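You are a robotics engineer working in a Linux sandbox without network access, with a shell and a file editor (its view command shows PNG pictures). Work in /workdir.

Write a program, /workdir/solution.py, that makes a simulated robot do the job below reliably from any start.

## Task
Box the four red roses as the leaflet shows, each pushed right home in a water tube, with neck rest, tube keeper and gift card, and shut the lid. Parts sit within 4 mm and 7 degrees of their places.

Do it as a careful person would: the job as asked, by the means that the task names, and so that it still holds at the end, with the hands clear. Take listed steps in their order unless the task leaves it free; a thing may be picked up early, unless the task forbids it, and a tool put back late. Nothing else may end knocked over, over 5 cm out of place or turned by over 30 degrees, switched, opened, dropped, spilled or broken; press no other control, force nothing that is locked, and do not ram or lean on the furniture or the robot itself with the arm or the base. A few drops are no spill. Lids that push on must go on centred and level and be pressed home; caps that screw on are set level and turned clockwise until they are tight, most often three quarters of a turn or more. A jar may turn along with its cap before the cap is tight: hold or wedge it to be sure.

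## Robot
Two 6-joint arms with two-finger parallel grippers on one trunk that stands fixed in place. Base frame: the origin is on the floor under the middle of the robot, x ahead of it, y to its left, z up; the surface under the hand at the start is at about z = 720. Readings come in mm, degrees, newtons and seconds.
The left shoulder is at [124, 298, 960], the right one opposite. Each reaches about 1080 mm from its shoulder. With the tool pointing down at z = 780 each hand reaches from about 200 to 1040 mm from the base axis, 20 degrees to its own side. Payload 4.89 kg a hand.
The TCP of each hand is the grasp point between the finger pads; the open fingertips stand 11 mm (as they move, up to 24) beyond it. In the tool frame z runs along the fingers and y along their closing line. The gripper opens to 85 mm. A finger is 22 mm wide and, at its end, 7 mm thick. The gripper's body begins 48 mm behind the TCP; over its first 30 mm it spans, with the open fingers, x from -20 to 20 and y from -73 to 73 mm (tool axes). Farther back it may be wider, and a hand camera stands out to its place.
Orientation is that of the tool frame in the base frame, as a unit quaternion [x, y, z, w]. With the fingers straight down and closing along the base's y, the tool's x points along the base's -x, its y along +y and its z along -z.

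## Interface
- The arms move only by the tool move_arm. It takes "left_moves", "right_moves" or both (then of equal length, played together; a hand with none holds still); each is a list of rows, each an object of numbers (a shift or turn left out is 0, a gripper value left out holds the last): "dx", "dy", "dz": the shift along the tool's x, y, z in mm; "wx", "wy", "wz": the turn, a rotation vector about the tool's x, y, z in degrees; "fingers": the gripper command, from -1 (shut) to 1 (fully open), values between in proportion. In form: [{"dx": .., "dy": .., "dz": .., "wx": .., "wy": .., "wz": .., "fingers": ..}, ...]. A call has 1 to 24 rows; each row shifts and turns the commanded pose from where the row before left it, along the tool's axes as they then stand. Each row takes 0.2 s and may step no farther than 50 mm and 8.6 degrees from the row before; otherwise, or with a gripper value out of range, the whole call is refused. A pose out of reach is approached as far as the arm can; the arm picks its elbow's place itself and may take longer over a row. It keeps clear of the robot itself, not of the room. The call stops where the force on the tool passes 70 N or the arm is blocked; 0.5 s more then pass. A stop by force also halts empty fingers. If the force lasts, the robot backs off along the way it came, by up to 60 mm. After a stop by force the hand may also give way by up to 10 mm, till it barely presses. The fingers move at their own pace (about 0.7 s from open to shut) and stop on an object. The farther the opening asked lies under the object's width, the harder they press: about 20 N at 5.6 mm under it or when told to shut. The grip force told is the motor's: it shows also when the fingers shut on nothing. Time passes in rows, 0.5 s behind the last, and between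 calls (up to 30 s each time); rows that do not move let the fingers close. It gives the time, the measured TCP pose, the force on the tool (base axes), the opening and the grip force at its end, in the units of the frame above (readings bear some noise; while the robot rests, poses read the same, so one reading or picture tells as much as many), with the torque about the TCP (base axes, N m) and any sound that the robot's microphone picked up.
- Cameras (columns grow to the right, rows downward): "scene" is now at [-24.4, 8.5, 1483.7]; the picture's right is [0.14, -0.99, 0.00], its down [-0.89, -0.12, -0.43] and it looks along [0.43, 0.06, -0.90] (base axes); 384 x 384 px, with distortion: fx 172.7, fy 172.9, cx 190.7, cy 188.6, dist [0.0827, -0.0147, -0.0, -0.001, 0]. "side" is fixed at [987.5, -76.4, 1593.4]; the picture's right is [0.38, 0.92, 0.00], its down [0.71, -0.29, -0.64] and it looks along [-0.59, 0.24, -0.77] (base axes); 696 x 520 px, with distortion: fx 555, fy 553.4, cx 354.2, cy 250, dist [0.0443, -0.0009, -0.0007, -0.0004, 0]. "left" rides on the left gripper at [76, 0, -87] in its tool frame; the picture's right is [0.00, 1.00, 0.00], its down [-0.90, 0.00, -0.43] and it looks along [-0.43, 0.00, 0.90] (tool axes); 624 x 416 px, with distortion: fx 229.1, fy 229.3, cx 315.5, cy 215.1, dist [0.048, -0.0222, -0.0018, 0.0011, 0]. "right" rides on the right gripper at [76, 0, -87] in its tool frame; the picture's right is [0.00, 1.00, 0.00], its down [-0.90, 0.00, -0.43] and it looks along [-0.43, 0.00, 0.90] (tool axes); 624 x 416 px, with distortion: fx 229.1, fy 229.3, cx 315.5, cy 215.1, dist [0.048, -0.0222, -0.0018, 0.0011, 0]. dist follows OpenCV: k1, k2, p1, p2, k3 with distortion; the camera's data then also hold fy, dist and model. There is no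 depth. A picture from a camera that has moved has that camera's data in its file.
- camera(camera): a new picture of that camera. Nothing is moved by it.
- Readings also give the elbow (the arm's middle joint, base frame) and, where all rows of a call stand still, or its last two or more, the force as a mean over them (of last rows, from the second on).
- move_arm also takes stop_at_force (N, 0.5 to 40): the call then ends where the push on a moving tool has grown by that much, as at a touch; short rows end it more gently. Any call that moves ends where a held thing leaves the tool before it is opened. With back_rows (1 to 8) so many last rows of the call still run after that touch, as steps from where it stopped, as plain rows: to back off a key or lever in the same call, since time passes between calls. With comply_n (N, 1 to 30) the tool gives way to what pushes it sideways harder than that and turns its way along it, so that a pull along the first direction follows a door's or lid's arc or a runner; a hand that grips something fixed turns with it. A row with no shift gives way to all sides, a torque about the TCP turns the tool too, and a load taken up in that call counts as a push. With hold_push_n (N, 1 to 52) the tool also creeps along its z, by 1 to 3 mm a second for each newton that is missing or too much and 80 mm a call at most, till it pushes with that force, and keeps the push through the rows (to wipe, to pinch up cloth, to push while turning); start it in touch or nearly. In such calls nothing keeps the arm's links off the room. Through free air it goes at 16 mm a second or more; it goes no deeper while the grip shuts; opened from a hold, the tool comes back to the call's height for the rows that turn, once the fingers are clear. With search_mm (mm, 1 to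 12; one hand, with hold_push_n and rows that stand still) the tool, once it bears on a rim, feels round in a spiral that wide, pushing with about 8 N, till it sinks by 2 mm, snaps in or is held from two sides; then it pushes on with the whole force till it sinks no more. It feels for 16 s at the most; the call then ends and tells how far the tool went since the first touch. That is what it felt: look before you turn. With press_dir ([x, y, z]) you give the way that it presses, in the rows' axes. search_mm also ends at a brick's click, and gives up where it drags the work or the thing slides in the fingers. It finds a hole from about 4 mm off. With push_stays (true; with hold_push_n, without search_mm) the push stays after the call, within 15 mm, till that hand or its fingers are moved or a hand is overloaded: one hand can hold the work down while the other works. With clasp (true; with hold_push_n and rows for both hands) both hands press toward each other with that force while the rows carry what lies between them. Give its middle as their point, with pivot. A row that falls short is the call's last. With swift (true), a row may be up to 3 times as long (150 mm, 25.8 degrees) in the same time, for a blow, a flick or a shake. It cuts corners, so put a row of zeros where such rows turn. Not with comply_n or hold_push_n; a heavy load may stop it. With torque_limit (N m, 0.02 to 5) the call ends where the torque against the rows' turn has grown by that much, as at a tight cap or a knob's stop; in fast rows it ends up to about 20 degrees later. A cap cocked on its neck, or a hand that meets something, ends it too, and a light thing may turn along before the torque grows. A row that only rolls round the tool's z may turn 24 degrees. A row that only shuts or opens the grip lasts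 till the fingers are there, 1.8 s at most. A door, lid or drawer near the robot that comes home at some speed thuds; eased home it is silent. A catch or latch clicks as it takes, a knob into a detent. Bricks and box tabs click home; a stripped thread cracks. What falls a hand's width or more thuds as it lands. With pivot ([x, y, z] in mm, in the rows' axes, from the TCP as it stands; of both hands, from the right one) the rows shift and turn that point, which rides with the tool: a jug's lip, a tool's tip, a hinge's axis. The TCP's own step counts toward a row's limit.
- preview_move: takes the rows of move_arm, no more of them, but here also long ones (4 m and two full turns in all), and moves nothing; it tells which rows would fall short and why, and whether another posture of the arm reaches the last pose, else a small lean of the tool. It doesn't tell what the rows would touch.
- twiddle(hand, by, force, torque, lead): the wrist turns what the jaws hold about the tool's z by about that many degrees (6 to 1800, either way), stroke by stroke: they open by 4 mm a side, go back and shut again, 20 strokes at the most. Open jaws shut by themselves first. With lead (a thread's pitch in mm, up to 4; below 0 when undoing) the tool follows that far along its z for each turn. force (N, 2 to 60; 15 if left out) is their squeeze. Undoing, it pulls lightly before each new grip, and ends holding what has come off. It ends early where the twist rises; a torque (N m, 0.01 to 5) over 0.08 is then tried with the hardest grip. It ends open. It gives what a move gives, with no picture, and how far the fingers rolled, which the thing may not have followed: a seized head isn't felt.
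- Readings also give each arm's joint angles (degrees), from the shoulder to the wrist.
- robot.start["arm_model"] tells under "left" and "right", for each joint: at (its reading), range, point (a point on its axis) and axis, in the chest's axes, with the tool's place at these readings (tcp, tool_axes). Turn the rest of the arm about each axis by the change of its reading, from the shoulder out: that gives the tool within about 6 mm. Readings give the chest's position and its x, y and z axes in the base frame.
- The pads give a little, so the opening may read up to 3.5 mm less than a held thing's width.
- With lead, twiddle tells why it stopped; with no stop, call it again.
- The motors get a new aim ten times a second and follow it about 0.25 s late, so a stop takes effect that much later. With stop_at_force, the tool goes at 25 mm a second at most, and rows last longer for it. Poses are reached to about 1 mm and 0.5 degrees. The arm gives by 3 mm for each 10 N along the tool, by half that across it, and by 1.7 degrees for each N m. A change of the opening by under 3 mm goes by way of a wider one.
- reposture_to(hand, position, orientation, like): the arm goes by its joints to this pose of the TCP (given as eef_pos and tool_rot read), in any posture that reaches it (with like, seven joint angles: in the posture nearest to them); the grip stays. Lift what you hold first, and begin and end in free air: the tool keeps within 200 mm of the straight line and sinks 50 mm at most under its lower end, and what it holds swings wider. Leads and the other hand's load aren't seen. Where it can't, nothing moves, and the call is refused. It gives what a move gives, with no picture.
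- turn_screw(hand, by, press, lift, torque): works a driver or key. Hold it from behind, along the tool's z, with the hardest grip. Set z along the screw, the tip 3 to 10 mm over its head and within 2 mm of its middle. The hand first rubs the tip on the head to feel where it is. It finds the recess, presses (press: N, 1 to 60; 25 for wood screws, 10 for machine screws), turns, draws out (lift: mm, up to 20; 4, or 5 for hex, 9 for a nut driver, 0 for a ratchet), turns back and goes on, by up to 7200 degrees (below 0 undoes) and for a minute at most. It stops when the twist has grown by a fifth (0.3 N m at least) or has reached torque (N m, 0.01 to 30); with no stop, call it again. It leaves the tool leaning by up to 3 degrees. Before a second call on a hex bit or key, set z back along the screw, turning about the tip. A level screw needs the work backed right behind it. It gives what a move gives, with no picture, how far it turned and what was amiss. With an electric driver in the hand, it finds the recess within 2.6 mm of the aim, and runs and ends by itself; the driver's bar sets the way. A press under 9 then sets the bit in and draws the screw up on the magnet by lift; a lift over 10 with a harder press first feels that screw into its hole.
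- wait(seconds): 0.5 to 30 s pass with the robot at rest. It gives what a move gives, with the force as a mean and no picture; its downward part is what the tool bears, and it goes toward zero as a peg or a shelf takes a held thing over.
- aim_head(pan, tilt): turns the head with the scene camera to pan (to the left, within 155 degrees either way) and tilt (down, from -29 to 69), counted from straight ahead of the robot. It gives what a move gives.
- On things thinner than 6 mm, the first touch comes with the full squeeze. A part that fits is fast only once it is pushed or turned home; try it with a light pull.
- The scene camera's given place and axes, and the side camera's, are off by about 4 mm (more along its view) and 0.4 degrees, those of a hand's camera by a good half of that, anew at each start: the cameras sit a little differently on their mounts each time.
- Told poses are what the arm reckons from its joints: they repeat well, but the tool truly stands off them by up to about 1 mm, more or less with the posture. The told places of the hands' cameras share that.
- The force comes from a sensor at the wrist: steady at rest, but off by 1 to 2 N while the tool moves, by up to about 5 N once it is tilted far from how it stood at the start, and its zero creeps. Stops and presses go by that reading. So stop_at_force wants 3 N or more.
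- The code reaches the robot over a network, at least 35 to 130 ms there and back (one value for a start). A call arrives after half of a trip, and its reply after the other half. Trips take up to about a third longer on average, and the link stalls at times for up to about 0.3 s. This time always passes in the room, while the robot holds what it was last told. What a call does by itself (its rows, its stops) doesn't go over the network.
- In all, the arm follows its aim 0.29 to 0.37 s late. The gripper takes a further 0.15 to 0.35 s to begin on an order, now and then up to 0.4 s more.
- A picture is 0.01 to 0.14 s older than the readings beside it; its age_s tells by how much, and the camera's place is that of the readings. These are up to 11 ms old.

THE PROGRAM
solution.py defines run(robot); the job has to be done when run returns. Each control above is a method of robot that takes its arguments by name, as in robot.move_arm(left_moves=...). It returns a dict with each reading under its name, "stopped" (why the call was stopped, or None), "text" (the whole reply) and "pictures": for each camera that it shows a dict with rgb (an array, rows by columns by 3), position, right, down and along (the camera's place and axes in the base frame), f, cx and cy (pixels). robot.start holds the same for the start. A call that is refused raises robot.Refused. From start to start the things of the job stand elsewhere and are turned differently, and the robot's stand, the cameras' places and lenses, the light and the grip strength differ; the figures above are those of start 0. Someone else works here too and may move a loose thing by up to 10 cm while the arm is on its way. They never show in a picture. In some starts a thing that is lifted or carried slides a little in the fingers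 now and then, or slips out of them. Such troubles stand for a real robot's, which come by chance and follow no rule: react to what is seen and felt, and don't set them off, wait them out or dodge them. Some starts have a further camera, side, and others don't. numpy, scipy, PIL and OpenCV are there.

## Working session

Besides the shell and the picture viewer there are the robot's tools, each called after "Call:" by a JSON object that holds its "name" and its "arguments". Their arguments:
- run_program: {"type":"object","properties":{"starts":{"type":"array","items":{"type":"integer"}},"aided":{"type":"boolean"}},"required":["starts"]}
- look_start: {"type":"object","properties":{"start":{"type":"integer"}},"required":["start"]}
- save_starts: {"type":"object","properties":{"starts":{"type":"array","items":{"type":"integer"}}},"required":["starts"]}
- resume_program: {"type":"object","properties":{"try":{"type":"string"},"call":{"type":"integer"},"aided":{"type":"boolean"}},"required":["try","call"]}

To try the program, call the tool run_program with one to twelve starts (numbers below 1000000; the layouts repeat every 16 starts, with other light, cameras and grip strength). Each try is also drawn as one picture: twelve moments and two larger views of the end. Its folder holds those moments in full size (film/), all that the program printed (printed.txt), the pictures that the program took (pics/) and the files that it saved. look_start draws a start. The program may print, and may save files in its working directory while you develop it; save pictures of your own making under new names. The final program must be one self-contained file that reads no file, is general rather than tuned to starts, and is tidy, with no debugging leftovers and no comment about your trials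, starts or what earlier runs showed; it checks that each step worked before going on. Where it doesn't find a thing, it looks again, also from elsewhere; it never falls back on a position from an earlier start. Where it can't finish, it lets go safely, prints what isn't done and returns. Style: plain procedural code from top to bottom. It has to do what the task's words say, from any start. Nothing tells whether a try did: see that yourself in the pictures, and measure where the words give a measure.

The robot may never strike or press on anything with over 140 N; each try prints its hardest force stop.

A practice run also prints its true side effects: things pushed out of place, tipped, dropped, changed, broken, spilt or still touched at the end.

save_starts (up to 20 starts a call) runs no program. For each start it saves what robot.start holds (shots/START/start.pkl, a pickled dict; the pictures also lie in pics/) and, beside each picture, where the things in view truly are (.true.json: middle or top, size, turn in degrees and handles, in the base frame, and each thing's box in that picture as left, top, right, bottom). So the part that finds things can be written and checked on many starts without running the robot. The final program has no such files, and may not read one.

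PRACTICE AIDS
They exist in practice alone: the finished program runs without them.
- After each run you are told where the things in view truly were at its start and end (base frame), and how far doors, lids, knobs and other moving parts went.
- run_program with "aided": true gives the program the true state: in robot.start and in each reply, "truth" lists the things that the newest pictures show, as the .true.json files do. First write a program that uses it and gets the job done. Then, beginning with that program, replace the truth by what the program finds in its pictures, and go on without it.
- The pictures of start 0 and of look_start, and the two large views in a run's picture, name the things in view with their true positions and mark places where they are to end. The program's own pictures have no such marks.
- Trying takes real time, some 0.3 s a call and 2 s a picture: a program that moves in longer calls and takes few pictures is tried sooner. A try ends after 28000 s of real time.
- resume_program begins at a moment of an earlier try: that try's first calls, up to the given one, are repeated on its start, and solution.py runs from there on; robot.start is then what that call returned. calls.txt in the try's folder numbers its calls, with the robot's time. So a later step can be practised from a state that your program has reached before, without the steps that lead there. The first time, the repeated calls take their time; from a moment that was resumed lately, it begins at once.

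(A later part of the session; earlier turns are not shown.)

```bash
cd /workdir && cat src/c_parts.py
```

```text
# ---------------------------------------------------------------- seeing the parts

def make_shape(colour, pieces):
    """A shape of one colour from convex pieces: points on its edges, with the two faces at each."""
    points, along, faces, hulls = [], [], [], []
    for corners in pieces:
        hull = ConvexHull(corners)
        hulls.append(hull.equations)
        for face, others in enumerate(hull.neighbors):
            for k, other in enumerate(others):
                normals = hull.equations[[face, other], :3]
                if other > face and normals[0] @ normals[1] < 0.9999:
                    a, b = hull.points[np.delete(hull.simplices[face], k)]
                    count = int(max(distance(a, b) / 3, min(distance(a, b), 4), 1))
                    points += [a + (b - a) * (n + 0.5) / count for n in range(count)]
                    along += [unit(b - a)] * count
                    faces += [normals] * count
    return {'colour': colour, 'points': np.array(points), 'along': np.array(along), 'faces': np.array(faces),
            'hulls': hulls}


def slab(outline, thickness):
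    return [(x, y, z) for x, z in outline for y in (-thickness / 2, thickness / 2)]


def bar(left, right, bottom, top, thickness=6.0):
    return slab([(x, z) for x in (left, right) for z in (bottom, top)], thickness)


def rod(*rings):
    """A round piece along x, from rings (x, radius)."""
    return [(x, r * np.cos(a), r * np.sin(a)) for x, r in rings for a in np.arange(20) * np.pi / 10]


def teeth():
    """The stretches between the lanes, each with whether a lane bounds it on the left and right."""
    ends = [-80.0, *sorted(LANES), 80.0]
    return [(a, b, a > -80, b < 80) for a, b in zip(ends, ends[1:])]


# A flat part's frame has its origin in its middle, x along it and z up; a card's print faces y.
# Its spans are grips from edge to edge, each as (closing axis, x, z, width, opening beforehand).
CARD = {'name': 'gift card', 'length': 80.0, 'thickness': 2.0, 'height': 54.0, 'lean': 9.0,
        'place': (np.array([-42.7, -78.7, 31.2]), rz(0)), 'depth': 9.0, 'gap': 24.0, 'nearest': 205.0, 'shown': 29.0,
        'spans': [(0, 0, z, 80, 85) for z in (-4, 8, -14)] + [(2, x, 0, 54, 66) for x in (-29, 29)],
        'pinches': (0, 17, -17, 34, -34), 'press_at': 0.0, 'holder': (31, 17, 8),
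        **make_shape('white', [bar(-40, 40, -27, 27, 2.0)])}
NECK_REST = {'name': 'neck rest', 'length': 160.0, 'thickness': 6.0, 'height': 38.0, 'lean': 0.0,
             'place': (np.array([11.8, 0.0, 23.2]), rz(-90)), 'depth': 16.0, 'gap': 18.0, 'nearest': 212.0, 'shown': 16.0,
             'spans': [(2, x, 0, 38, 50) for x in (-34, 34, -69, 69)],
             'pinches': (0, 34, -34), 'press_at': -4.0, 'holder': (57, 17, 9),
             **make_shape('yellow', [bar(-80, 80, -19, 4.5)] + [
                 slab([corner for z, inset in ((3, 3.6), (9, 3.6), (19, 10))
                       for corner in ((a + inset * left, z), (b - inset * right, z))], 6.0)
                 for a, b, left, right in teeth()])}
KEEPER = {'name': 'tube keeper', 'length': 160.0, 'thickness': 6.0, 'height': 54.0, 'lean': 0.0,
          'place': (np.array([-145.0, 0.0, 31.2]), rz(-90)), 'depth': 16.0, 'gap': 18.0, 'nearest': 212.0, 'shown': 16.0,
          'spans': [(0, x, -14, 16, 27) for x in (0, -34, 34)] + [(2, x, 0, 54, 66) for x in (-34, 34, -69, 69)],
          'pinches': (0, 34, -34), 'press_at': 14.0, 'holder': (57, 17, 9),
          **make_shape('red', [bar(-80, 80, 9.5, 27)] + [
              bar(a + 9 * left, b - 9 * right, -27, 11) for a, b, left, right in teeth()])}
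FLAT_PARTS = (CARD, NECK_REST, KEEPER)
LID_TAB = make_shape('red', [bar(-15, 15, -1.5, 1.5, 17.0)])
# A rose's frame has its origin at the cut end and x towards the head; a tube's is that of the rose it holds.
STEM = make_shape('stem', [rod((0, STEM_RADIUS), (215, STEM_RADIUS))])
# How far behind the middle of its head any rose has stem, and only a long one.
ANY_STEM, LONG_STEM = np.arange(40, 235, 4.0)[:, None], np.arange(260, 300, 4.0)[:, None]
TUBE = make_shape('tube', [rod((TUBE_MOUTH - 13, 10.6), (TUBE_MOUTH - 1.2, 10.6), (TUBE_MOUTH, 9.4)),
                           rod((TUBE_END, 2), (TUBE_END + 2.5, 6), (TUBE_END + 8, 8.4), (TUBE_MOUTH - 12, 8.4))])


def outline_edges(view, shape, pose, keep):
    """The shape's silhouette in a view; keep(points) picks the stretches to use."""
    points, faces = shape['points'], shape['faces']
    eye = to_local(pose, camera_of(view)[0])
    sight = unit(points - eye)
    facing = np.einsum('ij,ikj->ik', sight, faces) < 0
    use = (facing[:, 0] != facing[:, 1]) & (True if keep is None else keep(points))
    points, along, sight = points[use], shape['along'][use], sight[use]
    outward = unit(np.cross(along, sight))
    outward *= np.sign((outward * faces[use].sum(1)).sum(1))[:, None]
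    way = points + outward * 0.004 * distance(points, eye)[:, None] - eye
    clear = np.full(len(points), True)
    for planes in shape['hulls']:
        rate = way @ planes[:, :3].T
        crossing = -(planes[:, :3] @ eye + planes[:, 3]) / (rate + 1e-12)
        clear &= np.where(rate < 0, crossing, -np.inf).max(1) > np.where(rate > 0, crossing, np.inf).min(1)
    return view, shape['colour'], False, points[clear], along[clear], outward[clear]


def fit_shape(views, shape, pose, slack, reaches=(8, 5, 3), axes=np.eye(3), keep=None):
    return fit_edges(lambda trial: [outline_edges(view, shape, trial, keep) for view in views],
                     lambda change: moved(pose, change, axes), slack, reaches)


def better(*results):
    """Of results (pose, agreement), the one that agrees best."""
    return max(results, key=lambda result: result[1])


def patches(view, colour, z, least, inside=False, farthest=170):
    """Patches of a colour on the work table, laid out at the height z, as (points, area), largest first."""
    count, labels = cv2.connectedComponents((cue(view, colour) > 0.5).astype(np.uint8))
    found = []
    for label in np.flatnonzero(np.bincount(labels.ravel())[1:] > 12) + 1:
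        points = at_height(view, np.argwhere(labels == label)[:, ::-1], z)
        middle = points.mean(0)
        u, v, _ = to_local(state['box'], middle)
        area = cv2.contourArea(cv2.convexHull(points[:, :2].astype(np.float32)))
        if middle[0] > 140 and abs(u) < 520 and v < farthest and least < area < 30000 and (inside or not in_box(middle)):
            found.append((points, area))
    return sorted(found, key=lambda patch: -patch[1])


def long_axis(points):
    """Heading of a patch's long side, pointing to the robot's right."""
    way = np.linalg.eigh(np.cov(points[:, :2].T))[1][:, 1]
    return heading(way * -np.sign(way[1]))


def above_holder(part):
    """Picks the edges of a standing part that its holder leaves bare."""
    return lambda points: (points[:, 2] > 16 - part['height'] / 2) | (np.abs(points[:, 0]) > part['length'] * 0.4)


def patch_length(points):
    return np.ptp(points @ rz(long_axis(points))[:, 0])


def marks(view, part, z):
    """Patches that may belong to a flat part, the likeliest first. The card is known by its print."""
    colour, length = ('ink', 58) if part is CARD else (part['colour'], part['length'])
    found = [points for points, _ in patches(view, colour, z, 250, inside=True)
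             if 0.4 < patch_length(points) / length < 1.6]
    return sorted(found, key=lambda points: abs(patch_length(points) - length))


def find_standing(view, part):
    """A flat part that stands in its holder, as (pose, agreement)."""
    z = TABLE + 6 + part['height'] / 2
    slack, reaches = ([6, 6, 0, 0, 0, 10], (6, 4, 2.5)) if part is CARD else ([20, 20, 0, 0, 0, 20], (10, 6, 4, 2.5))
    best = (None, 0.0)
    for points in marks(view, part, z + 3)[:6]:
        for yaw in long_axis(points) + np.array([0, -12, 12]):
            guess = (np.r_[points[:, :2].mean(0), z], rz(yaw) @ rx(part['lean']))
            best = better(best, fit_shape([view], part, guess, slack, reaches, keep=above_holder(part)))
            if best[1] > 0.8:
                return best
    return best


def crossing(rays):
    """The point nearest to rays (eye, point on the ray)."""
    across = [np.eye(3) - np.outer(unit(point - eye), unit(point - eye)) for eye, point in rays]
    return np.linalg.lstsq(sum(across), sum(a @ eye for a, (eye, _) in zip(across, rays)), rcond=None)[0]


def print_height(view, pose):
    """How far above the card's middle its print lies; it belongs in the upper half."""
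    xs, zs = np.meshgrid(np.arange(-28.0, 29), np.arange(-14.0, 15))
    ink = sample(cue(view, 'ink'), project(view, to_world(pose, np.stack([xs, 0 * xs, zs], -1))))
    return (ink * zs).sum() / (ink.sum() + 20)


def fit_print(views, near, yaw):
    """A card that lies on the box's light floor, where only its printed border shows."""
    def edges_of(pose):
        return [(view, 'bright', False, *(column[through_opening(
            to_local(state['box'], camera_of(view)[0]), to_local(state['box'], to_world(pose, border[0])))]
            for column in border)) for view in views]

    border = joined([([(x, 1, side * 22.5) for x in range(-32, 33, 4)], (1, 0, 0), (0, 0, -side)) for side in (1, -1)]
                    + [([(side * 35.5, 1, z) for z in range(-20, 21, 4)], (0, 0, 1), (-side, 0, 0)) for side in (1, -1)])
    guesses = [(np.r_[near[:2], TABLE + BOX_FLOOR + 1] + rz(yaw) @ (0, aside, 0), rz(yaw) @ rx(90)) for aside in (-6, 6)]
    return better(*(fit_edges(edges_of, partial(moved, guess), [4, 4, 0, 0, 0, 4], (6, 4, 2.5)) for guess in guesses))


def fit_fallen(views, part, near):
    """A flat part in any attitude near a point, from several views, as (pose, agreement)."""
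    rays, yaws = [], []
    for view in views:
        for points in [points for points in marks(view, part, near[2]) if distance(points.mean(0), near) < 70][:1]:
            rays.append((camera_of(view)[0], points.mean(0)))
            yaws.append((len(points), long_axis(points)))
    if not rays:
        return None, 0.0
    middle = crossing(rays) if len(rays) > 1 else rays[0][1]
    middle[2] = np.clip(middle[2], TABLE, TABLE + 90)
    guesses = [(middle, rz(max(yaws)[1]) @ ry(pitch) @ rx(roll))
               for pitch in (0, -18, 18) for roll in range(-90, 90 if part is CARD else 270, 30)]
    rough = [fit_shape(views, part, guess, [12, 12, 12, 15, 12, 10], (14, 8, 5), guess[1]) for guess in guesses]
    pose, agreement = better(*(fit_shape(views, part, pose, [5, 5, 5, 8, 5, 5], (8, 5, 3), pose[1])
                               for pose, _ in sorted(rough, key=lambda result: -result[1])[:4]))
    rest = TABLE + part['thickness'] / 2 + BOX_FLOOR * in_box(pose[0])
    if abs(pose[1][2, 1]) > 0.955 and pose[0][2] < rest + 4:
        flat = np.r_[pose[0][:2], rest], upright(pose)[1] @ rx(90 * np.sign(pose[1][2, 1]))
        pose, _ = fit_shape(views, part, flat, [3, 3, 0, 0, 0, 3], (5, 3))
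    if part is CARD:
        eye, point = rays[0]
        on_floor = eye + (point - eye) * (TABLE + BOX_FLOOR - eye[2]) / (point[2] - eye[2])
        if in_box(on_floor):
            pose, agreement = better((pose, agreement), fit_print(views, on_floor, max(yaws)[1]))
        if sum(print_height(view, pose) for view in views) < -4 * pose[1][2, 2]:
            pose = pose[0], pose[1] @ rx(180)
    return pose, agreement


def fit_rose(views, rose, slack, reaches=(6, 4, 2.5)):
    """Fits a rose's leafless stretches, or its tube, along its own axes and about its grip point."""
    def bare(points):
        start = TUBE_MOUTH + 2 if rose['tubed'] else -1
        return ((points[:, 0] > start) & (points[:, 0] < 96)) | ((points[:, 0] > 165) & (points[:, 0] < 212))

    def edges_of(pose):
        shapes = [(STEM, bare), (TUBE, None)][:1 + rose['tubed']]
        return [outline_edges(view, shape, pose, keep) for view in views for shape, keep in shapes]

    pose, agreement = fit_edges(edges_of, lambda change: moved_at_grip(rose['pose'], change), slack, reaches)
    return {**rose, 'pose': pose}, agreement


def moved_at_grip(pose, change):
    grip = (np.array([GRIP_AT, 0, 0]), np.eye(3))
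    return compose(moved(compose(pose, grip), change, pose[1]), inverse(grip))


def lying_rose(tip, yaw, length):
    return np.r_[tip[:2], TABLE + 3], rz(yaw) @ ry(-np.degrees(20 / (length - HEAD_INSET)))


def along_stem(view, pose, xs, ys):
    """The light at the places xs along a stem, averaged over the places ys across it."""
    pixels = project(view, to_world(pose, [[(x, y, 0) for y in ys] for x in xs]))
    return np.stack([sample(view['light'][..., k], pixels).mean(1) for k in range(3)], -1)


def lying_cut_end(view, pose):
    """The x at which a lying stem stops being greener than what is beside it."""
    xs = np.arange(30, -30, -0.25)
    stem, beside = (np.log(cv2.GaussianBlur(along_stem(view, pose, xs, ys), (1, 13), 2) + 0.001)
                    for ys in ((-1.5, 0, 1.5), (-8, -7, -6, 6, 7, 8)))
    return xs[np.cumsum(np.clip((stem - beside) @ (-1, 1, 0) / 0.45, 0, 1) - 0.5).argmax()]


def held_cut_end(view, pose):
    """The x of the first marked change of colour outwards along a held stem."""
    xs = np.arange(9, -15, -0.25)
    level = np.log(along_stem(view, pose, xs, (-1.2, 0, 1.2)) + 0.004)
    change = np.r_[distance(level[12:], level[:-12]), 9]
    first = np.argmax(change > 0.45)
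    return xs[first + change[first:first + 12].argmax() + 6]


def green_along(view, points):
    """How much of something thin and green shows at points."""
    if 'green' not in view:
        green = cv2.dilate(np.maximum(cue(view, 'stem'), cue(view, 'tube')), np.ones((2, 2)))
        view['green'] = green - cv2.medianBlur((green * 255).astype(np.uint8), 31) / 255
    return sample(view['green'], project(view, points), order=0)


def stem_lines(view, inside=False):
    """Yields (head, way towards it) for red heads with a stem that leads away, as if they lay on the table."""
    ways = np.array([rz(yaw)[:, 0] for yaw in np.arange(-180, 180, 0.5)])
    asides = np.arange(-8, 9, 2.0)[:, None, None] * np.cross(UP, ways)
    for points, area in patches(view, 'red', TABLE + HEAD_RADIUS, 700, inside, farthest=300):
        count = max(1, round(area / 2400))
        flat = points[:, :2].astype(np.float32)
        for head in cv2.kmeans(flat, count, None, (cv2.TERM_CRITERIA_MAX_ITER, 20, 0), 3, cv2.KMEANS_PP_CENTERS)[2]:
            heads = np.r_[head, TABLE + HEAD_RADIUS] + asides
            score = green_along(view, heads[:, :, None] - (ways + UP / 13.5)[:, None] * ANY_STEM).mean(-1)
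            best = np.unravel_index(score.argmax(), score.shape)
            if score[best] > 0.3:
                yield heads[best], unit(ways[best[1]] + UP / 13.5)


def stem_length(views, head, way):
    """The length of the rose along a line; None if the stretch that tells is out of sight."""
    line = head - way * LONG_STEM
    values = [green_along(view, line[in_sight(view, line)]) for view in views]
    values = [value.mean() for value in values if len(value) >= 4]
    return (LONG if np.mean(values) > 0.25 else SHORT) if values else None


def fit_new_rose(views, pose, length, slack):
    beside = to_world(pose, [(x, y, 6) for x in range(5, 60, 5) for y in (-5, 5)])
    tubed = np.mean([sample(cue(view, 'tube'), project(view, beside)) for view in views]) > 0.3
    return fit_rose(views, {'pose': pose, 'length': length, 'tubed': bool(tubed)}, slack)


def find_roses(view):
    """Roses that lie on the table, each as {'pose', 'length', 'tubed'}."""
    roses = []
    for head, way in stem_lines(view):
        length = stem_length([view], head, way)
        if length:
            pose = lying_rose(head - way * (length - HEAD_INSET), heading(way), length)
            rose, agreement = fit_new_rose([view], pose, length, [6, 10, 0, 0, 0, 3])
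            if agreement > 0.4 and all(distance(rose['pose'][0], other['pose'][0]) > 15 for other in roses):
                roses.append(rose)
    return roses


def head_of(rose):
    return to_world(rose['pose'], (rose['length'] - HEAD_INSET, 0, 0))


def along_one_line(rose, other):
    return np.abs(to_local(other['pose'], to_world(rose['pose'], [(60, 0, 0), (200, 0, 0)]))[:, 1:]).max() < 9


def locate_roses(views):
    """Roses however they lie: one view gives a stem's line, and the others how high its ends are."""
    found = []
    for view in views:
        eye = camera_of(view)[0]
        for head, way in stem_lines(view, inside=True):
            heads, tails = (eye + (point - eye) * (TABLE + heights[:, None] - eye[2]) / (point[2] - eye[2])
                            for point, heights in ((head, np.arange(19.0, 125, 3)), (head - 200 * way, np.arange(2.0, 125, 3))))
            ways = unit(heads[:, None] - tails)
            lines = heads[:, None, None] - ways[:, :, None] * ANY_STEM
            seeing = [other for other in views if in_sight(other, head - way * ANY_STEM).mean() > 0.5]
            score = sum(green_along(other, lines).mean(-1)
                        + sample(cue(other, 'red'), project(other, heads))[:, None] / 2 for other in seeing)
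            if len(seeing) > 1:
                best = np.unravel_index(score.argmax(), score.shape)
                head, way = heads[best[0]], ways[best]
                length = stem_length(seeing, head, way) or SHORT
                pose = head - way * (length - HEAD_INSET), rz(heading(way)) @ ry(-np.degrees(np.arcsin(way[2])))
                found.append(fit_new_rose(seeing, pose, length, [4, 5, 6, 0, 3, 3]))
    roses = []
    for rose, agreement in sorted(found, key=lambda result: -result[1]):
        if agreement > 0.4 and all(distance(head_of(rose), head_of(other)) > 25 and not along_one_line(rose, other)
                                   for other in roses):
            roses.append(rose)
    return roses


def standing_tube(mouth):
    return np.asarray(mouth, float) - UP * TUBE_MOUTH, ry(-90)


def tube_top(points):
    return points[:, 0] > TUBE_MOUTH - 40


def find_tubes(view):
    """Poses of the upright tubes in a view from above."""
    tubes, eye = [], camera_of(view)[0]
    for points, _ in patches(view, 'tube', RACKED_MOUTH - 2, 200):
        away = unit(points.mean(0) - eye)[:2] @ (points - eye)[:, :2].T
        for mouth in (points[away > away.max() - 21].mean(0), points.mean(0)):
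            pose, agreement = fit_shape([view], TUBE, standing_tube(mouth), [10, 10, 0, 0, 0, 0], (6, 4, 2.5),
                                        keep=tube_top)
            if agreement > 0.5 and all(distance(pose[0], other[0]) > 15 for other in tubes):
                tubes.append(pose)
                break
    return tubes
```

```bash
cd /workdir && cat src/e_flat.py src/e_g.py src/h_run.py
```

```text
# ---------------------------------------------------------------- card, neck rest and keeper

FRONT_VIEWS = ((0, -20, 340, 30), (0, -70, 340, 30), (-130, -20, 360, 30), (130, -20, 360, 30),
               (0, -260, 380, 5), (-150, -150, 400, 20), (150, -150, 400, 20))


def find_part(part):
    pose, agreement = None, 0.0
    for count, view in enumerate(look_around(FRONT_VIEWS)):
        pose, agreement = better((pose, agreement), find_standing(view, part))
        if agreement > max(0.75 - 0.1 * count, 0.55):
            return pose
    raise Setback('it is not in sight')


def pinch_pose(part, pose, along=0.0, depth=None):
    """The tool's pose for taking a part by its top edge."""
    return to_world(pose, (along, 0, part['height'] / 2 + FINGERTIP - (depth or part['depth']))), pose[1] @ rx(180)


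def pinch_standing(part, pose):
    """Looks at a part in its holder once more from close above, and shuts the fingers on it."""
    set_gap(part['gap'])
    travel(shifted(pinch_pose(part, upright(pose)), (8, 0, 52)))
    seen, agreement = fit_shape([look()], part, pose, [4, 4, 0, 0, 0, 4], (8, 5, 3, 2), keep=above_holder(part))
    along, across, _ = to_local(upright(pose), seen[0])
    if agreement < 0.3 or abs(along) > 5 or abs(across) > 8:
        raise Setback('it has moved')
    # Lengthwise the earlier view of its face is the better one. A leaning card comes upright over its foot.
    back = (part['height'] / 2 * np.sin(np.radians(part['lean'])) - 2) * (part['lean'] > 0)
    pose = upright((to_world(upright(pose), (0, across + back, 0)), seen[1]))
    tool = pinch_pose(part, pose)
    move(shifted(tool, 25 * UP))
    settle(shifted(tool, 25 * UP))
    if not move(tool, step=10, touch=6):
        raise Setback('the fingers met something')
    settle(tool)
    grip(part['thickness'], pose)


def draw_forward(part, pose, by):
    """Slides a part's holder away from the robot's stand, to make room for the hand."""
    if part is CARD:
        facing = upright(pose)[1] @ rz(90)
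        tool = np.r_[pose[0][:2], TABLE + 23] + 22.5 * facing[:, 0], facing @ ry(10) @ DOWN
        set_gap(74)
        travel(shifted(tool, -50 * tool[1][:, 2]))
        if not move(tool, step=10, touch=5):
            raise Setback('the fingers met something')
        grip(60, tool)
    else:
        pinch_standing(KEEPER, find_part(KEEPER))
    move(shifted(hand_pose(), (by, 0, 0)), step=4, touch=10)
    set_gap(74 if part is CARD else KEEPER['gap'])
    back_away(60)


def take_part(part):
    pose = find_part(part)
    if pose[0][0] < part['nearest'] - 4 and part is not KEEPER:
        draw_forward(part, pose, part['nearest'] - pose[0][0])
        pose = find_part(part)
    state['homes'][part['name']] = upright(pose)
    pinch_standing(part, pose)
    state['homes'][part['name']] = held_pose()
    carry(shifted(hand_pose(), 25 * UP), step=8)
    carry(raised(shifted(hand_pose(), (10, 0, 0)), TABLE + 160))


def over_place(part, u=0.0, v=0.0, z=0.0, yaw=0.0):
    """The tool's pose that holds a part so far off its place in the box."""
    return holding_at(compose(state['box'], moved(part['place'], np.array([u, v, z, 0, 0, yaw]))))


def pocket_card():
    """Lowers the card's foot into its pocket, as far as the fingers can go over the wall."""
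    carry(raised(over_place(CARD, v=3), TABLE + 160))
    hover_over_box(lambda: over_place(CARD, v=3, z=68))
    move(over_place(CARD, v=3, z=45), step=5, touch=4)
    for u, v in ((0.7, 0), (2.2, -0.5), (-0.8, -0.5), (0.7, -1.5), (3.7, -0.5), (-2.3, -0.5), (0.7, 1.2), (5.2, 0), (-3.8, 0)):
        move(over_place(CARD, u, v, 38))
        settle(over_place(CARD, u, v, 38))
        move(over_place(CARD, u, v, 16), step=4, touch=4)
        if hand_pose()[0][2] < over_place(CARD, z=17.8)[0][2]:
            return
    raise Setback('it does not go into its pocket')


def slot_plate(part):
    """Lowers a plate askew between the walls, squares it up there and pushes it down its slot."""
    carry(raised(over_place(part, v=-20, yaw=45), TABLE + 160))
    for u in (0, -2, 2, 0):
        hover_over_box(lambda: over_place(part, z=74))
        move(over_place(part, u, z=72, yaw=14))
        settle(over_place(part, u, z=72, yaw=14))
        move(over_place(part, u, z=56, yaw=14), step=4, touch=4)
        move(over_place(part, u, z=56), step=4, touch=6)
        settle(over_place(part, u, z=56))
        for _ in range(2):
            move(over_place(part, u, z=-5), step=5, touch=8)
            height = hand_pose()[0][2] - over_place(part)[0][2]
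            if height < 3 or height > 38:
                break
        if height < 14:
            return
    raise Setback('it does not go down its slot')


def inspect(u):
    move(raised(hand_pose(), TABLE + 130))
    set_gap(20)
    view = look_from(viewpoint((u - 40, 15, 210), -90))
    box_stays(view)
    return view


def near_place(part):
    """The pose of a part that stands at its place in the box, however high; None if it is not there."""
    place = compose(state['box'], part['place'])
    view = inspect(part['place'][0][0])
    pose, agreement = better(*(
        fit_shape([view], part, shifted(place, rise * UP), [2, 2, 6, 0, 4, 1], (10, 6, 3), place[1],
                  lambda points: points[:, 2] > part['height'] / 2 - part['shown']) for rise in (0, 12, 24)))
    return pose if agreement > 0.55 and np.abs(to_local(place, pose[0])[:2]).max() < 6 else None


def seat(part):
    """Whether a part sits in its place in the box. One that stands there too high is pressed down."""
    for last in (False, False, True):
        pose, place = near_place(part), compose(state['box'], part['place'])
        if not pose:
            return False
        *aside, rise = to_local(place, pose[0])
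        if np.abs(aside).max() < 4 and rise < 2.5 and angle_between(pose[1], place[1]) < 4:
            return True
        if not last:
            top = to_world(place, (0, 4 * (part is CARD), part['height'] / 2))
            tool = top + FINGERTIP * UP, state['box'][1] @ rz(90) @ DOWN
            set_gap(2)
            move(shifted(tool, 50 * UP))
            move(shifted(tool, -3 * UP), step=5, touch=12)
            back_away(60)
    return False


def box_part(part):
    if state['again'] and seat(part):
        return
    if not (state['again'] and take_fallen(part)):
        take_part(part)
    if part is CARD:
        pocket_card()
    else:
        slot_plate(part)
    set_gap(part['thickness'] + 10)
    back_away(70)
    if not seat(part):
        raise Setback('it does not sit in its place')


# ---------------------------------------------------------------- a flat part that has fallen

def hand_points(gap):
    """Points on the outside of the gripper and its camera, in the tool's frame."""
    backs = np.r_[0:100:6, 100:200:15]
    widths = np.interp(backs, (0, 36, 45, 72, 110), (11, 11, 19, 20, 42))
    outers = np.interp(backs, (0, 30, 45, 60, 88, 115), np.r_[gap / 2 + np.array([7, 13, 25, 32]), 62 + gap / 8, 42])
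    points = [(x, side * y, fingertip(gap) - back) for back, width, outer in zip(backs, widths, outers)
              for x in np.linspace(-width, width, 7) for y in np.linspace(gap / 2, outer, 4) for side in (1, -1)]
    return np.r_[points, [CAMERA + (x, y, 12) for x in (-15, 15) for y in (-25, 0, 25)]]


def obstacles(part=None):
    """What is known to be in the way of taking a part, as blocks (pose, half sizes)."""
    def block(middle, half, axes=np.eye(3)):
        return compose(state['box'], (np.array(middle, float), axes)), half

    table, stand = (on_table(0, 0, 0), (2000, 2000, 0)), (on_table(0, 0, 0), (160, 700, 70))
    lid_and_behind = block((0, 115.5, 142) + rx(68) @ (0, 0, -300), (400, 160, 304), rx(68))
    tubes = to_local(state['box'], [tube[0] for tube in state['tubes']]) * (1, 1, 0)
    rack = block((tubes.min(0) + tubes.max(0)) / 2, np.ptp(tubes, axis=0) / 2 + (28, 28, 37 if part is KEEPER else 86))
    blocks = [table, stand, lid_and_behind, rack]
    for side in (1, -1):
        blocks += [block((0, side * 82.5, 0), (BOX_OUTER[0], 2, BOX_RIM)),
                   block((side * 181.5, 0, 0), (2, BOX_OUTER[1], BOX_RIM))]
    blocks += [block((u, 0, 0), (2, BOX_INNER[1], 34)) for u in (-168, -121, -94.5)]
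    for other in FLAT_PARTS:
        home, size = state['homes'].get(other['name']), (other['length'] / 2, 4, other['height'] / 2)
        if home:
            blocks.append(((np.r_[home[0][:2], TABLE + other['holder'][2]], upright(home)[1]), other['holder']))
        if other['name'] in state['done']:
            blocks.append((compose(state['box'], other['place']), size))
        elif home and other is not part:
            blocks.append((home, size))
    return blocks


def clearance(pose, points, blocks):
    world = to_world(pose, points)
    return min((np.abs(to_local(block, world)) - half).max(-1).min() for block, half in blocks)


def backed(tool, by):
    return shifted(tool, -by * tool[1][:, 2])


def survey(part, near):
    """Looks at a place from all sides that can be reached, for a part that lies there."""
    u, v, _ = to_local(state['box'], near)
    places = [(u + du, v + dv, height, tilt) for du, dv, height, tilt in
              ((90, -20, 240, 15), (0, 120, 270, 35), (-90, -20, 240, 15), (0, -130, 250, -5))]
    return fit_fallen(list(look_around([place for place in places if clearance(
        viewpoint(place[:3], tilt=place[3]), hand_points(85), obstacles(part)) > 25])), part, near)


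def note_homes(view, but=None):
    """Notes where flat parts stand in their holders, so that the hands can keep clear of them."""
    for part in FLAT_PARTS:
        if part is not but and part['name'] not in state['homes']:
            pose, agreement = find_standing(view, part)
            if agreement > 0.7:
                state['homes'][part['name']] = pose


def find_anywhere(part):
    tried = []
    for view in look_around(FRONT_VIEWS + ((-80, 40, 400, 10), (80, 40, 400, 10))):
        note_homes(view, but=part)
        found = [points.mean(0) for points in marks(view, part, TABLE + 30)]
        for near in [near for near in found if near[0] > 165 and distance(near, state['box'][0]) < 330
                     and to_local(state['box'], near)[1] < BOX_OUTER[1] + 10][:2]:
            if all(distance(near, other) > 40 for other in tried):
                tried.append(near)
                pose, agreement = survey(part, near)
                if agreement > 0.55:
                    return pose
    raise Setback('it is not in sight')


def facing_forward(pose):
    """A flat part's pose, or that of its other face, whichever keeps the right hand nearer its forward heading."""
    return pose[0], pose[1] @ rz(180 * (pose[1][0, 0] > 0.3))


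def pinch_free(part, pose, tool):
    """Takes a part by its top edge, along the tool's axis; the pose is the one it will have between the pads."""
    move(backed(tool, 30))
    settle(backed(tool, 30))
    move(tool, step=5, touch=4)
    if to_local(tool, hand_pose()[0])[2] < -3:
        back_away(30)
        raise Setback('the fingers met something')
    grip(part['thickness'], pose)
    if part['name'] in state['homes']:
        home = holding_at(state['homes'][part['name']])
        state['held']['right']['trail'] = [home, raised(home, TABLE + 160)]


def pinch_fallen(part, pose, blocks):
    """Takes a part that stands or leans with its top edge free; returns whether there was room for that."""
    gap, pose = part['thickness'] + 8, facing_forward(pose)
    for depth, along, twist in product((part['depth'], 9, 5), part['pinches'], (0, 10, -10, 20, -20, 28, -28)):
        axes, reach = pose[1] @ rx(twist), (part['height'] - depth) / 2
        between = (to_world(pose, (0, 0, reach)) - reach * axes[:, 2], axes)
        tool = pinch_pose(part, between, along, depth)
        if (axes[2, 2] > 0.6 and all(clearance(backed(tool, by), hand_points(opening), blocks) > 1
                                     for by, opening in ((25, gap), (0, gap), (0, gap - 4), (0, gap - 8)))
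                and reachable(*way_to(backed(tool, 60)), tool)):
            set_gap(gap)
            travel(backed(tool, 60))
            pinch_free(part, between, tool)
            move(backed(hand_pose(), 25), step=8)
            carry(raised(hand_pose(), TABLE + 160), step=25)
            return True
    return False


def free_pinch(part, pose, tool, gap):
    """Where along its top edge a part can be pinched while another hand holds it with that tool pose, if anywhere."""
    other = KDTree(to_world(tool, hand_points(gap)))
    for along in part['pinches']:
        if other.query(to_world(pinch_pose(part, pose, along), hand_points(20)), distance_upper_bound=10)[0].min() > 10:
            return along


def edge_grips(part, pose, blocks):
    """Yields grips (tool pose, width, opening) that span a lying part and leave room for a pinch at its top."""
    into = -pose[1][:, 1] * np.sign(pose[1][2, 1])
    for lean, (axis, x, z, width, gap), side in product((0, 15, -15, 27, -27), part['spans'], (1, -1)):
        closing = side * pose[1][:, axis]
        axes = np.c_[np.cross(closing, into), closing, into] @ ry(lean)
        tool = backed((to_world(pose, (x, 0, z)), axes), fingertip(gap))
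        if (axes[2, 2] < -0.65 and axes[0, 0] < 0.5
                and all(clearance(backed(tool, by), hand_points(gap), blocks) > 2 for by in (4, 25))
                and free_pinch(part, pose, tool, gap) is not None):
            yield tool, width, gap


def offering(tool, pose):
    """The left hand's way from a grip on a lying part to holding it upright before the right hand, if in reach."""
    grasp = compose(inverse(tool), pose)
    place = np.array([min(state['box'][0][0], 420), 40, TABLE + 330])
    for towards in (-60, -40, -75):
        offer = compose((place, rz(towards - 90 * np.sign(grasp[1][2, 1]))), inverse(grasp))
        level = offer[0] + (0, 60, 0), rz(towards) @ ry(90) @ rz(-towards) @ offer[1]
        way = [raised(backed(tool, 25), TABLE + 260), (level[0], DOWN), level, offer]
        if reachable(*way_to(backed(tool, 60), 'left'), tool, *way, hand='left'):
            return way


def span_lying(pose, tool, width, gap):
    """Sets the left hand's fingertips down on either side of a lying part and shuts them."""
    set_gap(gap, 'left')
    travel(backed(tool, 60), 'left')
    if move(backed(tool, 14), step=10, touch=5, hand='left'):
        settle(backed(tool, 14), 'left')
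        move(backed(tool, -8), step=2, touch=3.5, hand='left')
    if to_local(tool, hand_pose('left')[0])[2] < -6:
        raise Setback('the fingers met something')
    grip(width, pose, 'left')


def hand_over(part, pose, grips):
    """The left hand picks a lying part up and holds it upright, and the right one takes it from there.

    Returns whether any of the grips was within reach."""
    travel(RIGHT_ASIDE)
    state['left_out'] = True
    move(*LEFT_ASIDE[::-1], hand='left')
    for tool, width, gap in grips:
        way = offering(tool, pose)
        if way:
            break
    else:
        clear_hands()
        return False
    span_lying(pose, tool, width, gap)
    along = free_pinch(part, pose, tool, gap)
    carry(backed(hand_pose('left'), 25), step=8, hand='left')
    carry(*way, hand='left')
    pose = facing_forward(held_pose('left'))
    along *= np.sign(pose[1][:, 0] @ held_pose('left')[1][:, 0])
    set_gap(20)
    hover = backed(pinch_pose(part, upright(pose), along), 60)
    away = unit(hand_pose('left')[1][:, 2] * (1, 1, 0))
    move(shifted(hover, 200 * away + 30 * UP))
    views = []
    for aside in (110, 60, 0):
        move(shifted(hover, aside * away + (30 - aside / 4) * UP))
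        views.append(look())
    pose, agreement = fit_shape(views, part, pose, [4, 6, 3, 4, 4, 4], (16, 10, 6, 3), pose[1])
    if agreement < 0.4:
        raise Setback('it is not in the left hand')
    pinch_free(part, pose, pinch_pose(part, pose, along))
    set_gap(gap, 'left')
    move(shifted(hand_pose(), 40 * hand_pose('left')[1][:, 2]), step=10)
    move(shifted(hand_pose(), 240 * away))
    move(*way[:0:-1], *LEFT_ASIDE, hand='left')
    state['left_out'] = False
    return True


def ways_out(part, pose, blocks):
    """Yields (point, shift): where to set the fingertips, and how to move them, to free a part that is hemmed in.

    A leaning part is laid flat, by its top edge or by a push at its end. A lying one is pushed by its edge,
    or drawn along by its face."""
    lying = abs(pose[1][2, 1]) > 0.7
    face = to_world(pose, (0, 0, part['press_at'] if lying else part['height'] / 2 * np.sign(pose[1][2, 2])))
    if in_box(pose[0]) or not lying:
        way = -state['box'][1][:, 1] * (np.sign(to_local(state['box'], pose[0])[1]) if in_box(pose[0]) else 1)
        tips = [(face + off * way, by * way) for by, off in product((25, 40), (0, 6))]
        ends = [(np.r_[(pose[0] - (part['length'] / 2 + 12) * along + 9 * way)[:2], TABLE], 35 * along)
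                for along in (upright(pose)[1][:, 0], -upright(pose)[1][:, 0]) if not in_box(pose[0])]
        yield from tips + ends if abs(pose[1][2, 1]) < 0.3 else ends + tips
        return
    flat = np.r_[pose[0][:2], TABLE + 3], upright(pose)[1] @ rx(90 * np.sign(pose[1][2, 1]))
    for by in (25, 45, 70, 100):
        for angle, quarter in product((0, 15, 75, 30, 60, 45), (0, 90, 180, 270)):
            x, _, z = ry(angle + quarter)[:, 0]
            way = flat[1] @ (x, 0, z)
            room = [clearance(shifted(flat, share * by * way + 5 * UP), part['points'], blocks[1:])
                    for share in (0, 0.25, 0.5, 0.75, 1)]
            if min(room) > min(room[0], 0) - 1.5 and room[-1] > -1.5 and any(edge_grips(part, shifted(flat, by * way), blocks)):
                behind = 12 + 6 * abs(2 * x * z) + 0.5 / max(abs(x) / part['length'], abs(z) / part['height'])
                yield flat[0] - behind * way - 3 * UP, (by + 5) * way
                if way @ pose[1][:, 1] * np.sign(pose[1][2, 1]) < 0.05:
                    yield face, by * way


def shoves(part, pose, blocks):
    """Yields (tool pose, shift) for those ways out that the shut hand has room for."""
    for point, shift in ways_out(part, pose, blocks):
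        ahead = rz(heading(shift))
        for lean, yaw in product((0, 15, 25, 35), (0, 180, 90, -90)):
            axes = ahead @ ry(lean) @ rz(yaw) @ DOWN
            tool = backed((point + ahead @ ry(lean) @ (8 * (lean > 0), 0, 0), axes), FINGERTIP)
            way = [shifted(tool, 6 * UP + share * shift) for share in (0, 0.5, 1)]
            if (axes[0, 0] < 0.5 and min(clearance(on_way, hand_points(0), blocks) for on_way in way) > 1
                    and reachable(*way_to(shifted(tool, 40 * UP)), *way)):
                yield tool, shift
                break


def shove(tool, shift):
    set_gap(0)
    travel(shifted(tool, 40 * UP))
    move(shifted(tool, -10 * UP), step=3, touch=3)
    play(rows_along([shifted(hand_pose(), shift)], 'right', 4, 8), 'right', hold_push_n=4, press_dir=list(-UP @ tool[1]))
    move(shifted(hand_pose(), 60 * UP), step=15)


def take_fallen(part):
    """Takes a part however it lies. Returns False, and leaves it, if it stands in its holder."""
    if not state['tubes']:
        find_tube(len(LANES))
    pose, in_vain = near_place(part) or find_anywhere(part), state['again'] - 1
    for _ in range(5):
        if (pose[1][2, 2] > np.cos(np.radians(part['lean'] + 8)) and not in_box(pose[0])
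                and abs(pose[0][2] - TABLE - 6.5 - part['height'] / 2) < 3):
            return False
        blocks = obstacles(part)
        grips = list(edge_grips(part, pose, blocks))
        first = (state['again'] - 1) % max(len(grips), 1)
        if pinch_fallen(part, pose, blocks) or (grips and hand_over(part, pose, grips[first:] + grips[:first])):
            return True
        choices = list(islice(shoves(part, pose, blocks), in_vain + 1))
        if not choices:
            raise Setback('there is no room to get at it')
        tool, shift = choices[in_vain % len(choices)]
        shove(tool, shift)
        before = pose[0]
        pose, agreement = survey(part, before + shift)
        if agreement < 0.55:
            pose = find_anywhere(part)
        in_vain = (in_vain + 1) * int(distance(pose[0], before) < 10)
    raise Setback('it cannot be gripped as it lies')


# ---------------------------------------------------------------- lid

def at_lid_tab(angle, gap):
    """The tool's pose that has the lid's tab between the open fingers, with the lid open by that angle."""
    edge = np.array([0, BOX_OUTER[1], BOX_RIM]) + rx(-angle) @ (0, -185, 0)
    fingers = rx(-np.clip(angle, 58, 100))
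    return compose(state['box'], (edge + fingers @ (0, 11 - FINGERTIP, gap / 2), fingers @ rx(-90)))


def shut_lid():
    """Leads the lid down by its tab, which rests on the lower finger."""
    view = inspect(KEEPER['place'][0][0])
    if not all((np.abs(tube_offset(lane, view)) < 5).all() for lane in range(len(LANES))):
        raise Setback('a tube is out of its place')
    tool = at_lid_tab(111, 14)
    set_gap(30)
    move(raised(hand_pose(), TABLE + 330), (state['box'][0] + 340 * UP, DOWN), (state['box'][0] + 340 * UP, tool[1]),
         shifted(tool, -70 * tool[1][:, 2]), shifted(tool, -40 * tool[1][:, 2]))
    box_stays(look())
    if not move(at_lid_tab(111, 14), step=8, touch=4):
        raise Setback('the fingers met something')
    set_gap(14)
    move(*(at_lid_tab(angle, 14) for angle in (100, 90, 75)), step=10, touch=6)
    play([{**row, 'fingers': 36 / 42.5 - 1} for row in rows_along([at_lid_tab(65, 36)], 'right', 10, 8)], 'right')
    move(*(at_lid_tab(angle, 36) for angle in (55, 45, 35, 25, 15)), step=8, touch=6)
    move(*(at_lid_tab(angle, 36) for angle in (8, 3, 0, -3)), step=1.5, touch=6)
    clear = shifted(hand_pose(), -12 * state['box'][1][:, 1])
    move(clear, shifted(clear, 90 * UP), step=10)
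    shut = compose(state['box'], (np.array([0, -92.5, 65.5]), np.eye(3)))
    tab, agreement = fit_shape([look()], LID_TAB, shut, [3, 0, 10, 0, 0, 0], (10, 6, 3), shut[1])
    if agreement < 0.35 or tab[0][2] > shut[0][2] + 8:
        raise Setback('the lid is not shut')


# ---------------------------------------------------------------- the job

def let_go():
    """Puts back what the hands hold and lifts them clear."""
    for hand in ('right', 'left'):
        try:
            if hand in state['held']:
                put_back(hand)
            # Close to the robot's body the hand can only rise by going forward.
            ups = [raised(shifted(hand_pose(hand), (ahead, 0, 0)), TABLE + 200) for ahead in (0, 40, 90)]
            move(next((up for up in ups if reachable(up, hand=hand)), ups[0]), step=25, hand=hand)
            if hand == 'right' and state['left_out']:
                move(RIGHT_ASIDE)
        except (Setback, state['robot'].Refused) as trouble:
            print(f'The {hand} hand could not be cleared: {trouble}.')


def clear_hands():
    for hand in ('left', 'right'):
        set_gap(85, hand)
        move(raised((hand_pose(hand)[0], DOWN), TABLE + 380), hand=hand)
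    move(*LEFT_ASIDE, hand='left')
    state['left_out'] = False


def attempt(name, step, *arguments):
    """Does a step, beginning it again after a setback; returns whether it got done."""
    for go in range(GOES):
        try:
            state['again'] = go
            if state['left_out']:
                clear_hands()
            if state['box_moved']:
                find_box()
            step(*arguments)
            return True
        except (Setback, state['robot'].Refused) as trouble:
            print(f'{name}: {trouble}.')
            state['box_moved'] |= go % 3 == 2
            let_go()
    return False


def run(robot):
    state.update(robot=robot, reply=robot.start, mount={}, white={}, held={}, homes={}, done=[], tips=[], tubes=[],
                 left_out=True, calibrated=False, box_moved=False, snapped=False)
    steps = [('finding the box', find_box), ('gift card', box_part, CARD), ('neck rest', box_part, NECK_REST)]
    steps += [(f'rose {lane + 1}', box_rose, lane) for lane in range(len(LANES))]
    steps += [('tube keeper', box_part, KEEPER), ('lid', shut_lid)]
    while steps and attempt(*steps[0]):
        state['done'].append(steps.pop(0)[0])
    let_go()
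    print('Not done: ' + ', '.join(step[0] for step in steps) if steps else 'The roses are boxed and the lid is shut.')
```

```bash
cd /workdir && cat dev/wrap.py && cat dev/ev.py && for s in 23 28; do echo == $s; grep -n -i "unreach\|no room\|rose [0-9]:\|locate\|DROP" runs/034_start$s/out.txt | cut -c1-220 | tail -30; done
```

```text
# ================================================================ DEV ONLY
import sys as _sys, pickle as _pk, time as _time, builtins as _b, traceback as _tb
_OUT = open('out.txt', 'w'); _N = [0]; _LOG = []
def _log(*a):
    _OUT.write('%6.1f ' % state['reply']['clock'] + ' '.join(str(x) for x in a) + '\n'); _OUT.flush()
def print(*a):
    _log('>>>', *a); _b.print('%.0f' % state['reply']['clock'], *a)
def _who(n=2):
    names = [f.name for f in _tb.extract_stack()[:-n]]
    names = names[len(names) - names[::-1].index('attempt'):] if 'attempt' in names else names[-3:]
    return '/'.join(x for x in names if x[0] not in '_<' and x not in ('look_from', 'look_around', 'fit_shape', 'travel', 'carry', 'box_part', 'box_rose'))
def _r(x): return ' '.join('%.1f' % a for a in np.ravel(x))
def _bx(p): return _r(to_local(state['box'], p)) if 'box' in state else _r(p)
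_look, _fit, _move, _call, _attempt, _grip = look, fit_edges, move, call, attempt, grip
def look(hand='right'):
    r = call('wait', seconds=0.5); c = state['robot'].camera(camera=hand); _N[0] += 1; v = make_view(c['pictures'][hand], r, hand)
    _LOG.append(('camera',) + _LOG[-1][1:5] + (c.get('truth'), None))
    pic = dict(c['pictures'][hand]); pic['rgb'] = cv2.imencode('.png', pic['rgb'])[1]
    _pk.dump(dict(pic=pic, truth=c.get('truth'), h=hand, r={k: x for k, x in r.items() if k not in ('pictures', 'truth')},
                  state={k: x for k, x in state.items() if k not in ('robot', 'reply')}), open('v%03d.pkl' % _N[0], 'wb'))
    _log('LOOK', _N[0], _who(), 'call', len(_LOG)); return v
def fit_edges(edges_of, pose_of, slack, reaches):
    p0 = pose_of(np.zeros(len(slack))); p, q = _fit(edges_of, pose_of, slack, reaches)
    if (q > 0.3 or 'find_' not in _who()) and 'fit_fallen' not in _who() and 'locate_roses' not in _who(): _log('  fit', _who(), 'q=%.2f' % q, 'd', _r(to_local(p0, p[0])), 'a %.1f' % angle_between(p0[1], p[1]), '@', _r(p[0]))
    return p, q
def move(*poses, **kw):
    try:
        ok = _move(*poses, **kw)
    except Setback:
        _log('  MOVE FAILED', _who(), _r(poses[-1][0]), 'at', _r(hand_pose(kw.get('hand', 'right'))[0]), state['reply']['stopped'], [l for l in state['reply']['text'].split('\n') if 'reach' in l]); raise
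    if not ok: _log('  touch', _who(), 'left', _r(poses[-1][0] - hand_pose(kw.get('hand', 'right'))[0]), '' if 'as much as' in state['reply']['stopped'] else state['reply']['stopped'])
    return ok
def call(control, **kw):
    r = _call(control, **kw)
    _LOG.append((control, r['clock'], _who(), hand_pose(), r['right_finger_gap'], r.get('truth'), r['stopped']))
    for l in r['text'].split('\n'):
        if 'heard' in l: _log('  ', l, _who())
    return r
def attempt(name, *a):
    _log('=====', name); return _attempt(name, *a)
for _n in ('held_cut_end', 'lying_cut_end', 'tube_offset'):
    def _w(*a, _f=globals()[_n], _n=_n):
        x = _f(*a); _log('  ', _n, _r(x)); return x
    globals()[_n] = _w
_ff = fit_fallen
def fit_fallen(views, part, near):
    p, q = _ff(views, part, near); t = [x for x in (_LOG[-1][5] or []) if x['name'] == part['name']]
    _log('  FALLEN', len(views), 'q=%.2f' % q, *(('box', _bx(p[0]), 'tilt %.0f' % np.degrees(np.arccos(p[1][2, 2])), 'yaw %.0f' % heading(p[1][:, 0])) if p else ()),
         *(('| err', _r(p[0] - t[0]['centre']), 'tilt', t[0]['tilt']) if t and p else ())); return p, q
for _n in ('shove', 'hand_over', 'pinch_free'):
    def _w(*a, _f=globals()[_n], _n=_n):
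        _log('  ->', _n, *((_r(a[0][0]), 'z', _r(a[0][1][:, 2] * 10), 'by', _r(a[1])) if _n == 'shove' else ())); return _f(*a)
    globals()[_n] = _w
def reachable(*poses, hand='right'):
    text = state['robot'].preview_move(**{hand + '_moves': rows_along(poses, hand, 1e4, 360)}); ok = 'every row is in reach' in text
    if not ok and 'look_around' not in [f.name for f in _tb.extract_stack()]: _log('  unreachable', _who(), len(poses), str(text)[:260].replace('\n', ' '))
    return ok
_lr, _bb = locate_roses, bring_back
def locate_roses(views):
    rs = _lr(views); T = [t for l in _LOG[-24:] for t in (l[5] or []) if 'red rose' in t['name']]
    for r in rs:
        mid = to_world(r['pose'], (r['length'] / 2, 0, 0)); t = min(T, key=lambda t: distance(t['centre'], mid)) if T else None
        _log('  ROSE', r['length'], r['tubed'], 'tip', _bx(r['pose'][0]), 'head', _bx(head_of(r)), 'yaw %.0f' % heading(r['pose'][1][:, 0]), *(('|', t['name'][:5], 'err', _r(to_local(r['pose'], t['centre']) - (r['length'] / 2, 0, 0))) if t else ()))
    return rs
def bring_back(rose, *a):
    _log('  -> bring_back', _bx(rose['pose'][0])); return _bb(rose, *a)
_run = run
def run(robot):
    try: _run(robot)
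    except Exception: _OUT.write(_tb.format_exc()); _OUT.flush(); raise
    finally: _pk.dump(_LOG, open('log.pkl', 'wb'))
from lib import *
import sys
for run in RS(sys.argv[1]):
    print('#',run);Lg=LOGS(run);last={};ev=[]
    for i,l in enumerate(Lg):
        for t in l[5] or []:
            if t['name'] in ('long rose box','tube rack','card holder','slotted block','rose box leaflet','rose box lid'):
                if t['name'] in last and distance(last[t['name']],t['centre'])>6: ev.append((l[1],'  !! %s call %d %s %s hand %s'%(t['name'],i+1,l[2][-50:],R1(np.subtract(t['centre'],last[t['name']])),R1(l[3][0]))))
                last[t['name']]=t['centre']
    for x in open(f'../runs/{run}/out.txt'):
        if any(k in x for k in ('>>>','->','FALLEN','ROSE','FAILED','DROP','heard','Error','====')) or ('touch' in x and ('take_fallen' in x or 'bring_back' in x)):
            if 'q=0.00' not in x: ev.append((float(x[:6]) if x[5:6].isdigit() else 1e4,x[7:].rstrip().replace('take_fallen/','')[:170]))
    for t,e in sorted(ev,key=lambda e:e[0]): print('%.0f'%t,e)
== 23
43: 116.5 DROP at row 4 of 14 take_rose/move/move from 351.3 -129.9 92.3
46: 121.3 >>> rose 1: it slipped out of the fingers.
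124: 310.3 DROP at row 4 of 13 take_rose/move/move from 309.1 -127.8 91.6
127: 314.9 >>> rose 2: it slipped out of the fingers.
193: 512.0 DROP at row 0 of 11 push_into_tube/move/move from 20.5 -44.4 248.7
195: 517.1 >>> rose 3: it slipped out of the fingers.
213: 551.1 >>> rose 3: there is no room to get at it.
231: 608.0 >>> rose 3: there is no room to get at it.
249: 675.0   unreachable take_rose/measure_rose 5 {'stopped': None, 'text': 'right hand would fall short: row 2, 3 (row 2: joint 3 at its end (1 is at the shoulder); short by 51.0 mm and 23.0 degrees; another posture of 
250: 675.0 >>> rose 3: it is out of reach.
281: 779.6 >>> rose 3: it has moved.
== 28
49: 146.8 DROP at row 8 of 14 take_rose/move/move from 365.9 -75.7 91.6
52: 151.7 >>> rose 1: it slipped out of the fingers.
72: 186.2   unreachable gather_rose/bring_back/bring_back 8 {'stopped': None, 'text': "right hand would fall short: row 7, 8 (row 7: the arm would meet the robot's body; short by 39.0 mm and 0.0 degrees; no clear posture
73: 186.2 >>> rose 1: there is no room to get at it.
90: 238.1   unreachable gather_rose/bring_back/bring_back 8 {'stopped': None, 'text': "right hand would fall short: row 7, 8 (row 7: the arm would meet the robot's body; short by 40.0 mm and 0.0 degrees; no clear posture
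91: 238.1 >>> rose 1: there is no room to get at it.
125: 332.2 >>> rose 1: the fingers did not close on it.
142: 368.6   unreachable gather_rose/bring_back/bring_back 8 {'stopped': None, 'text': "right hand would fall short: row 7, 8 (row 7: the arm would meet the robot's body; short by 43.0 mm and 0.0 degrees; no clear postur
143: 368.6 >>> rose 1: there is no room to get at it.
```

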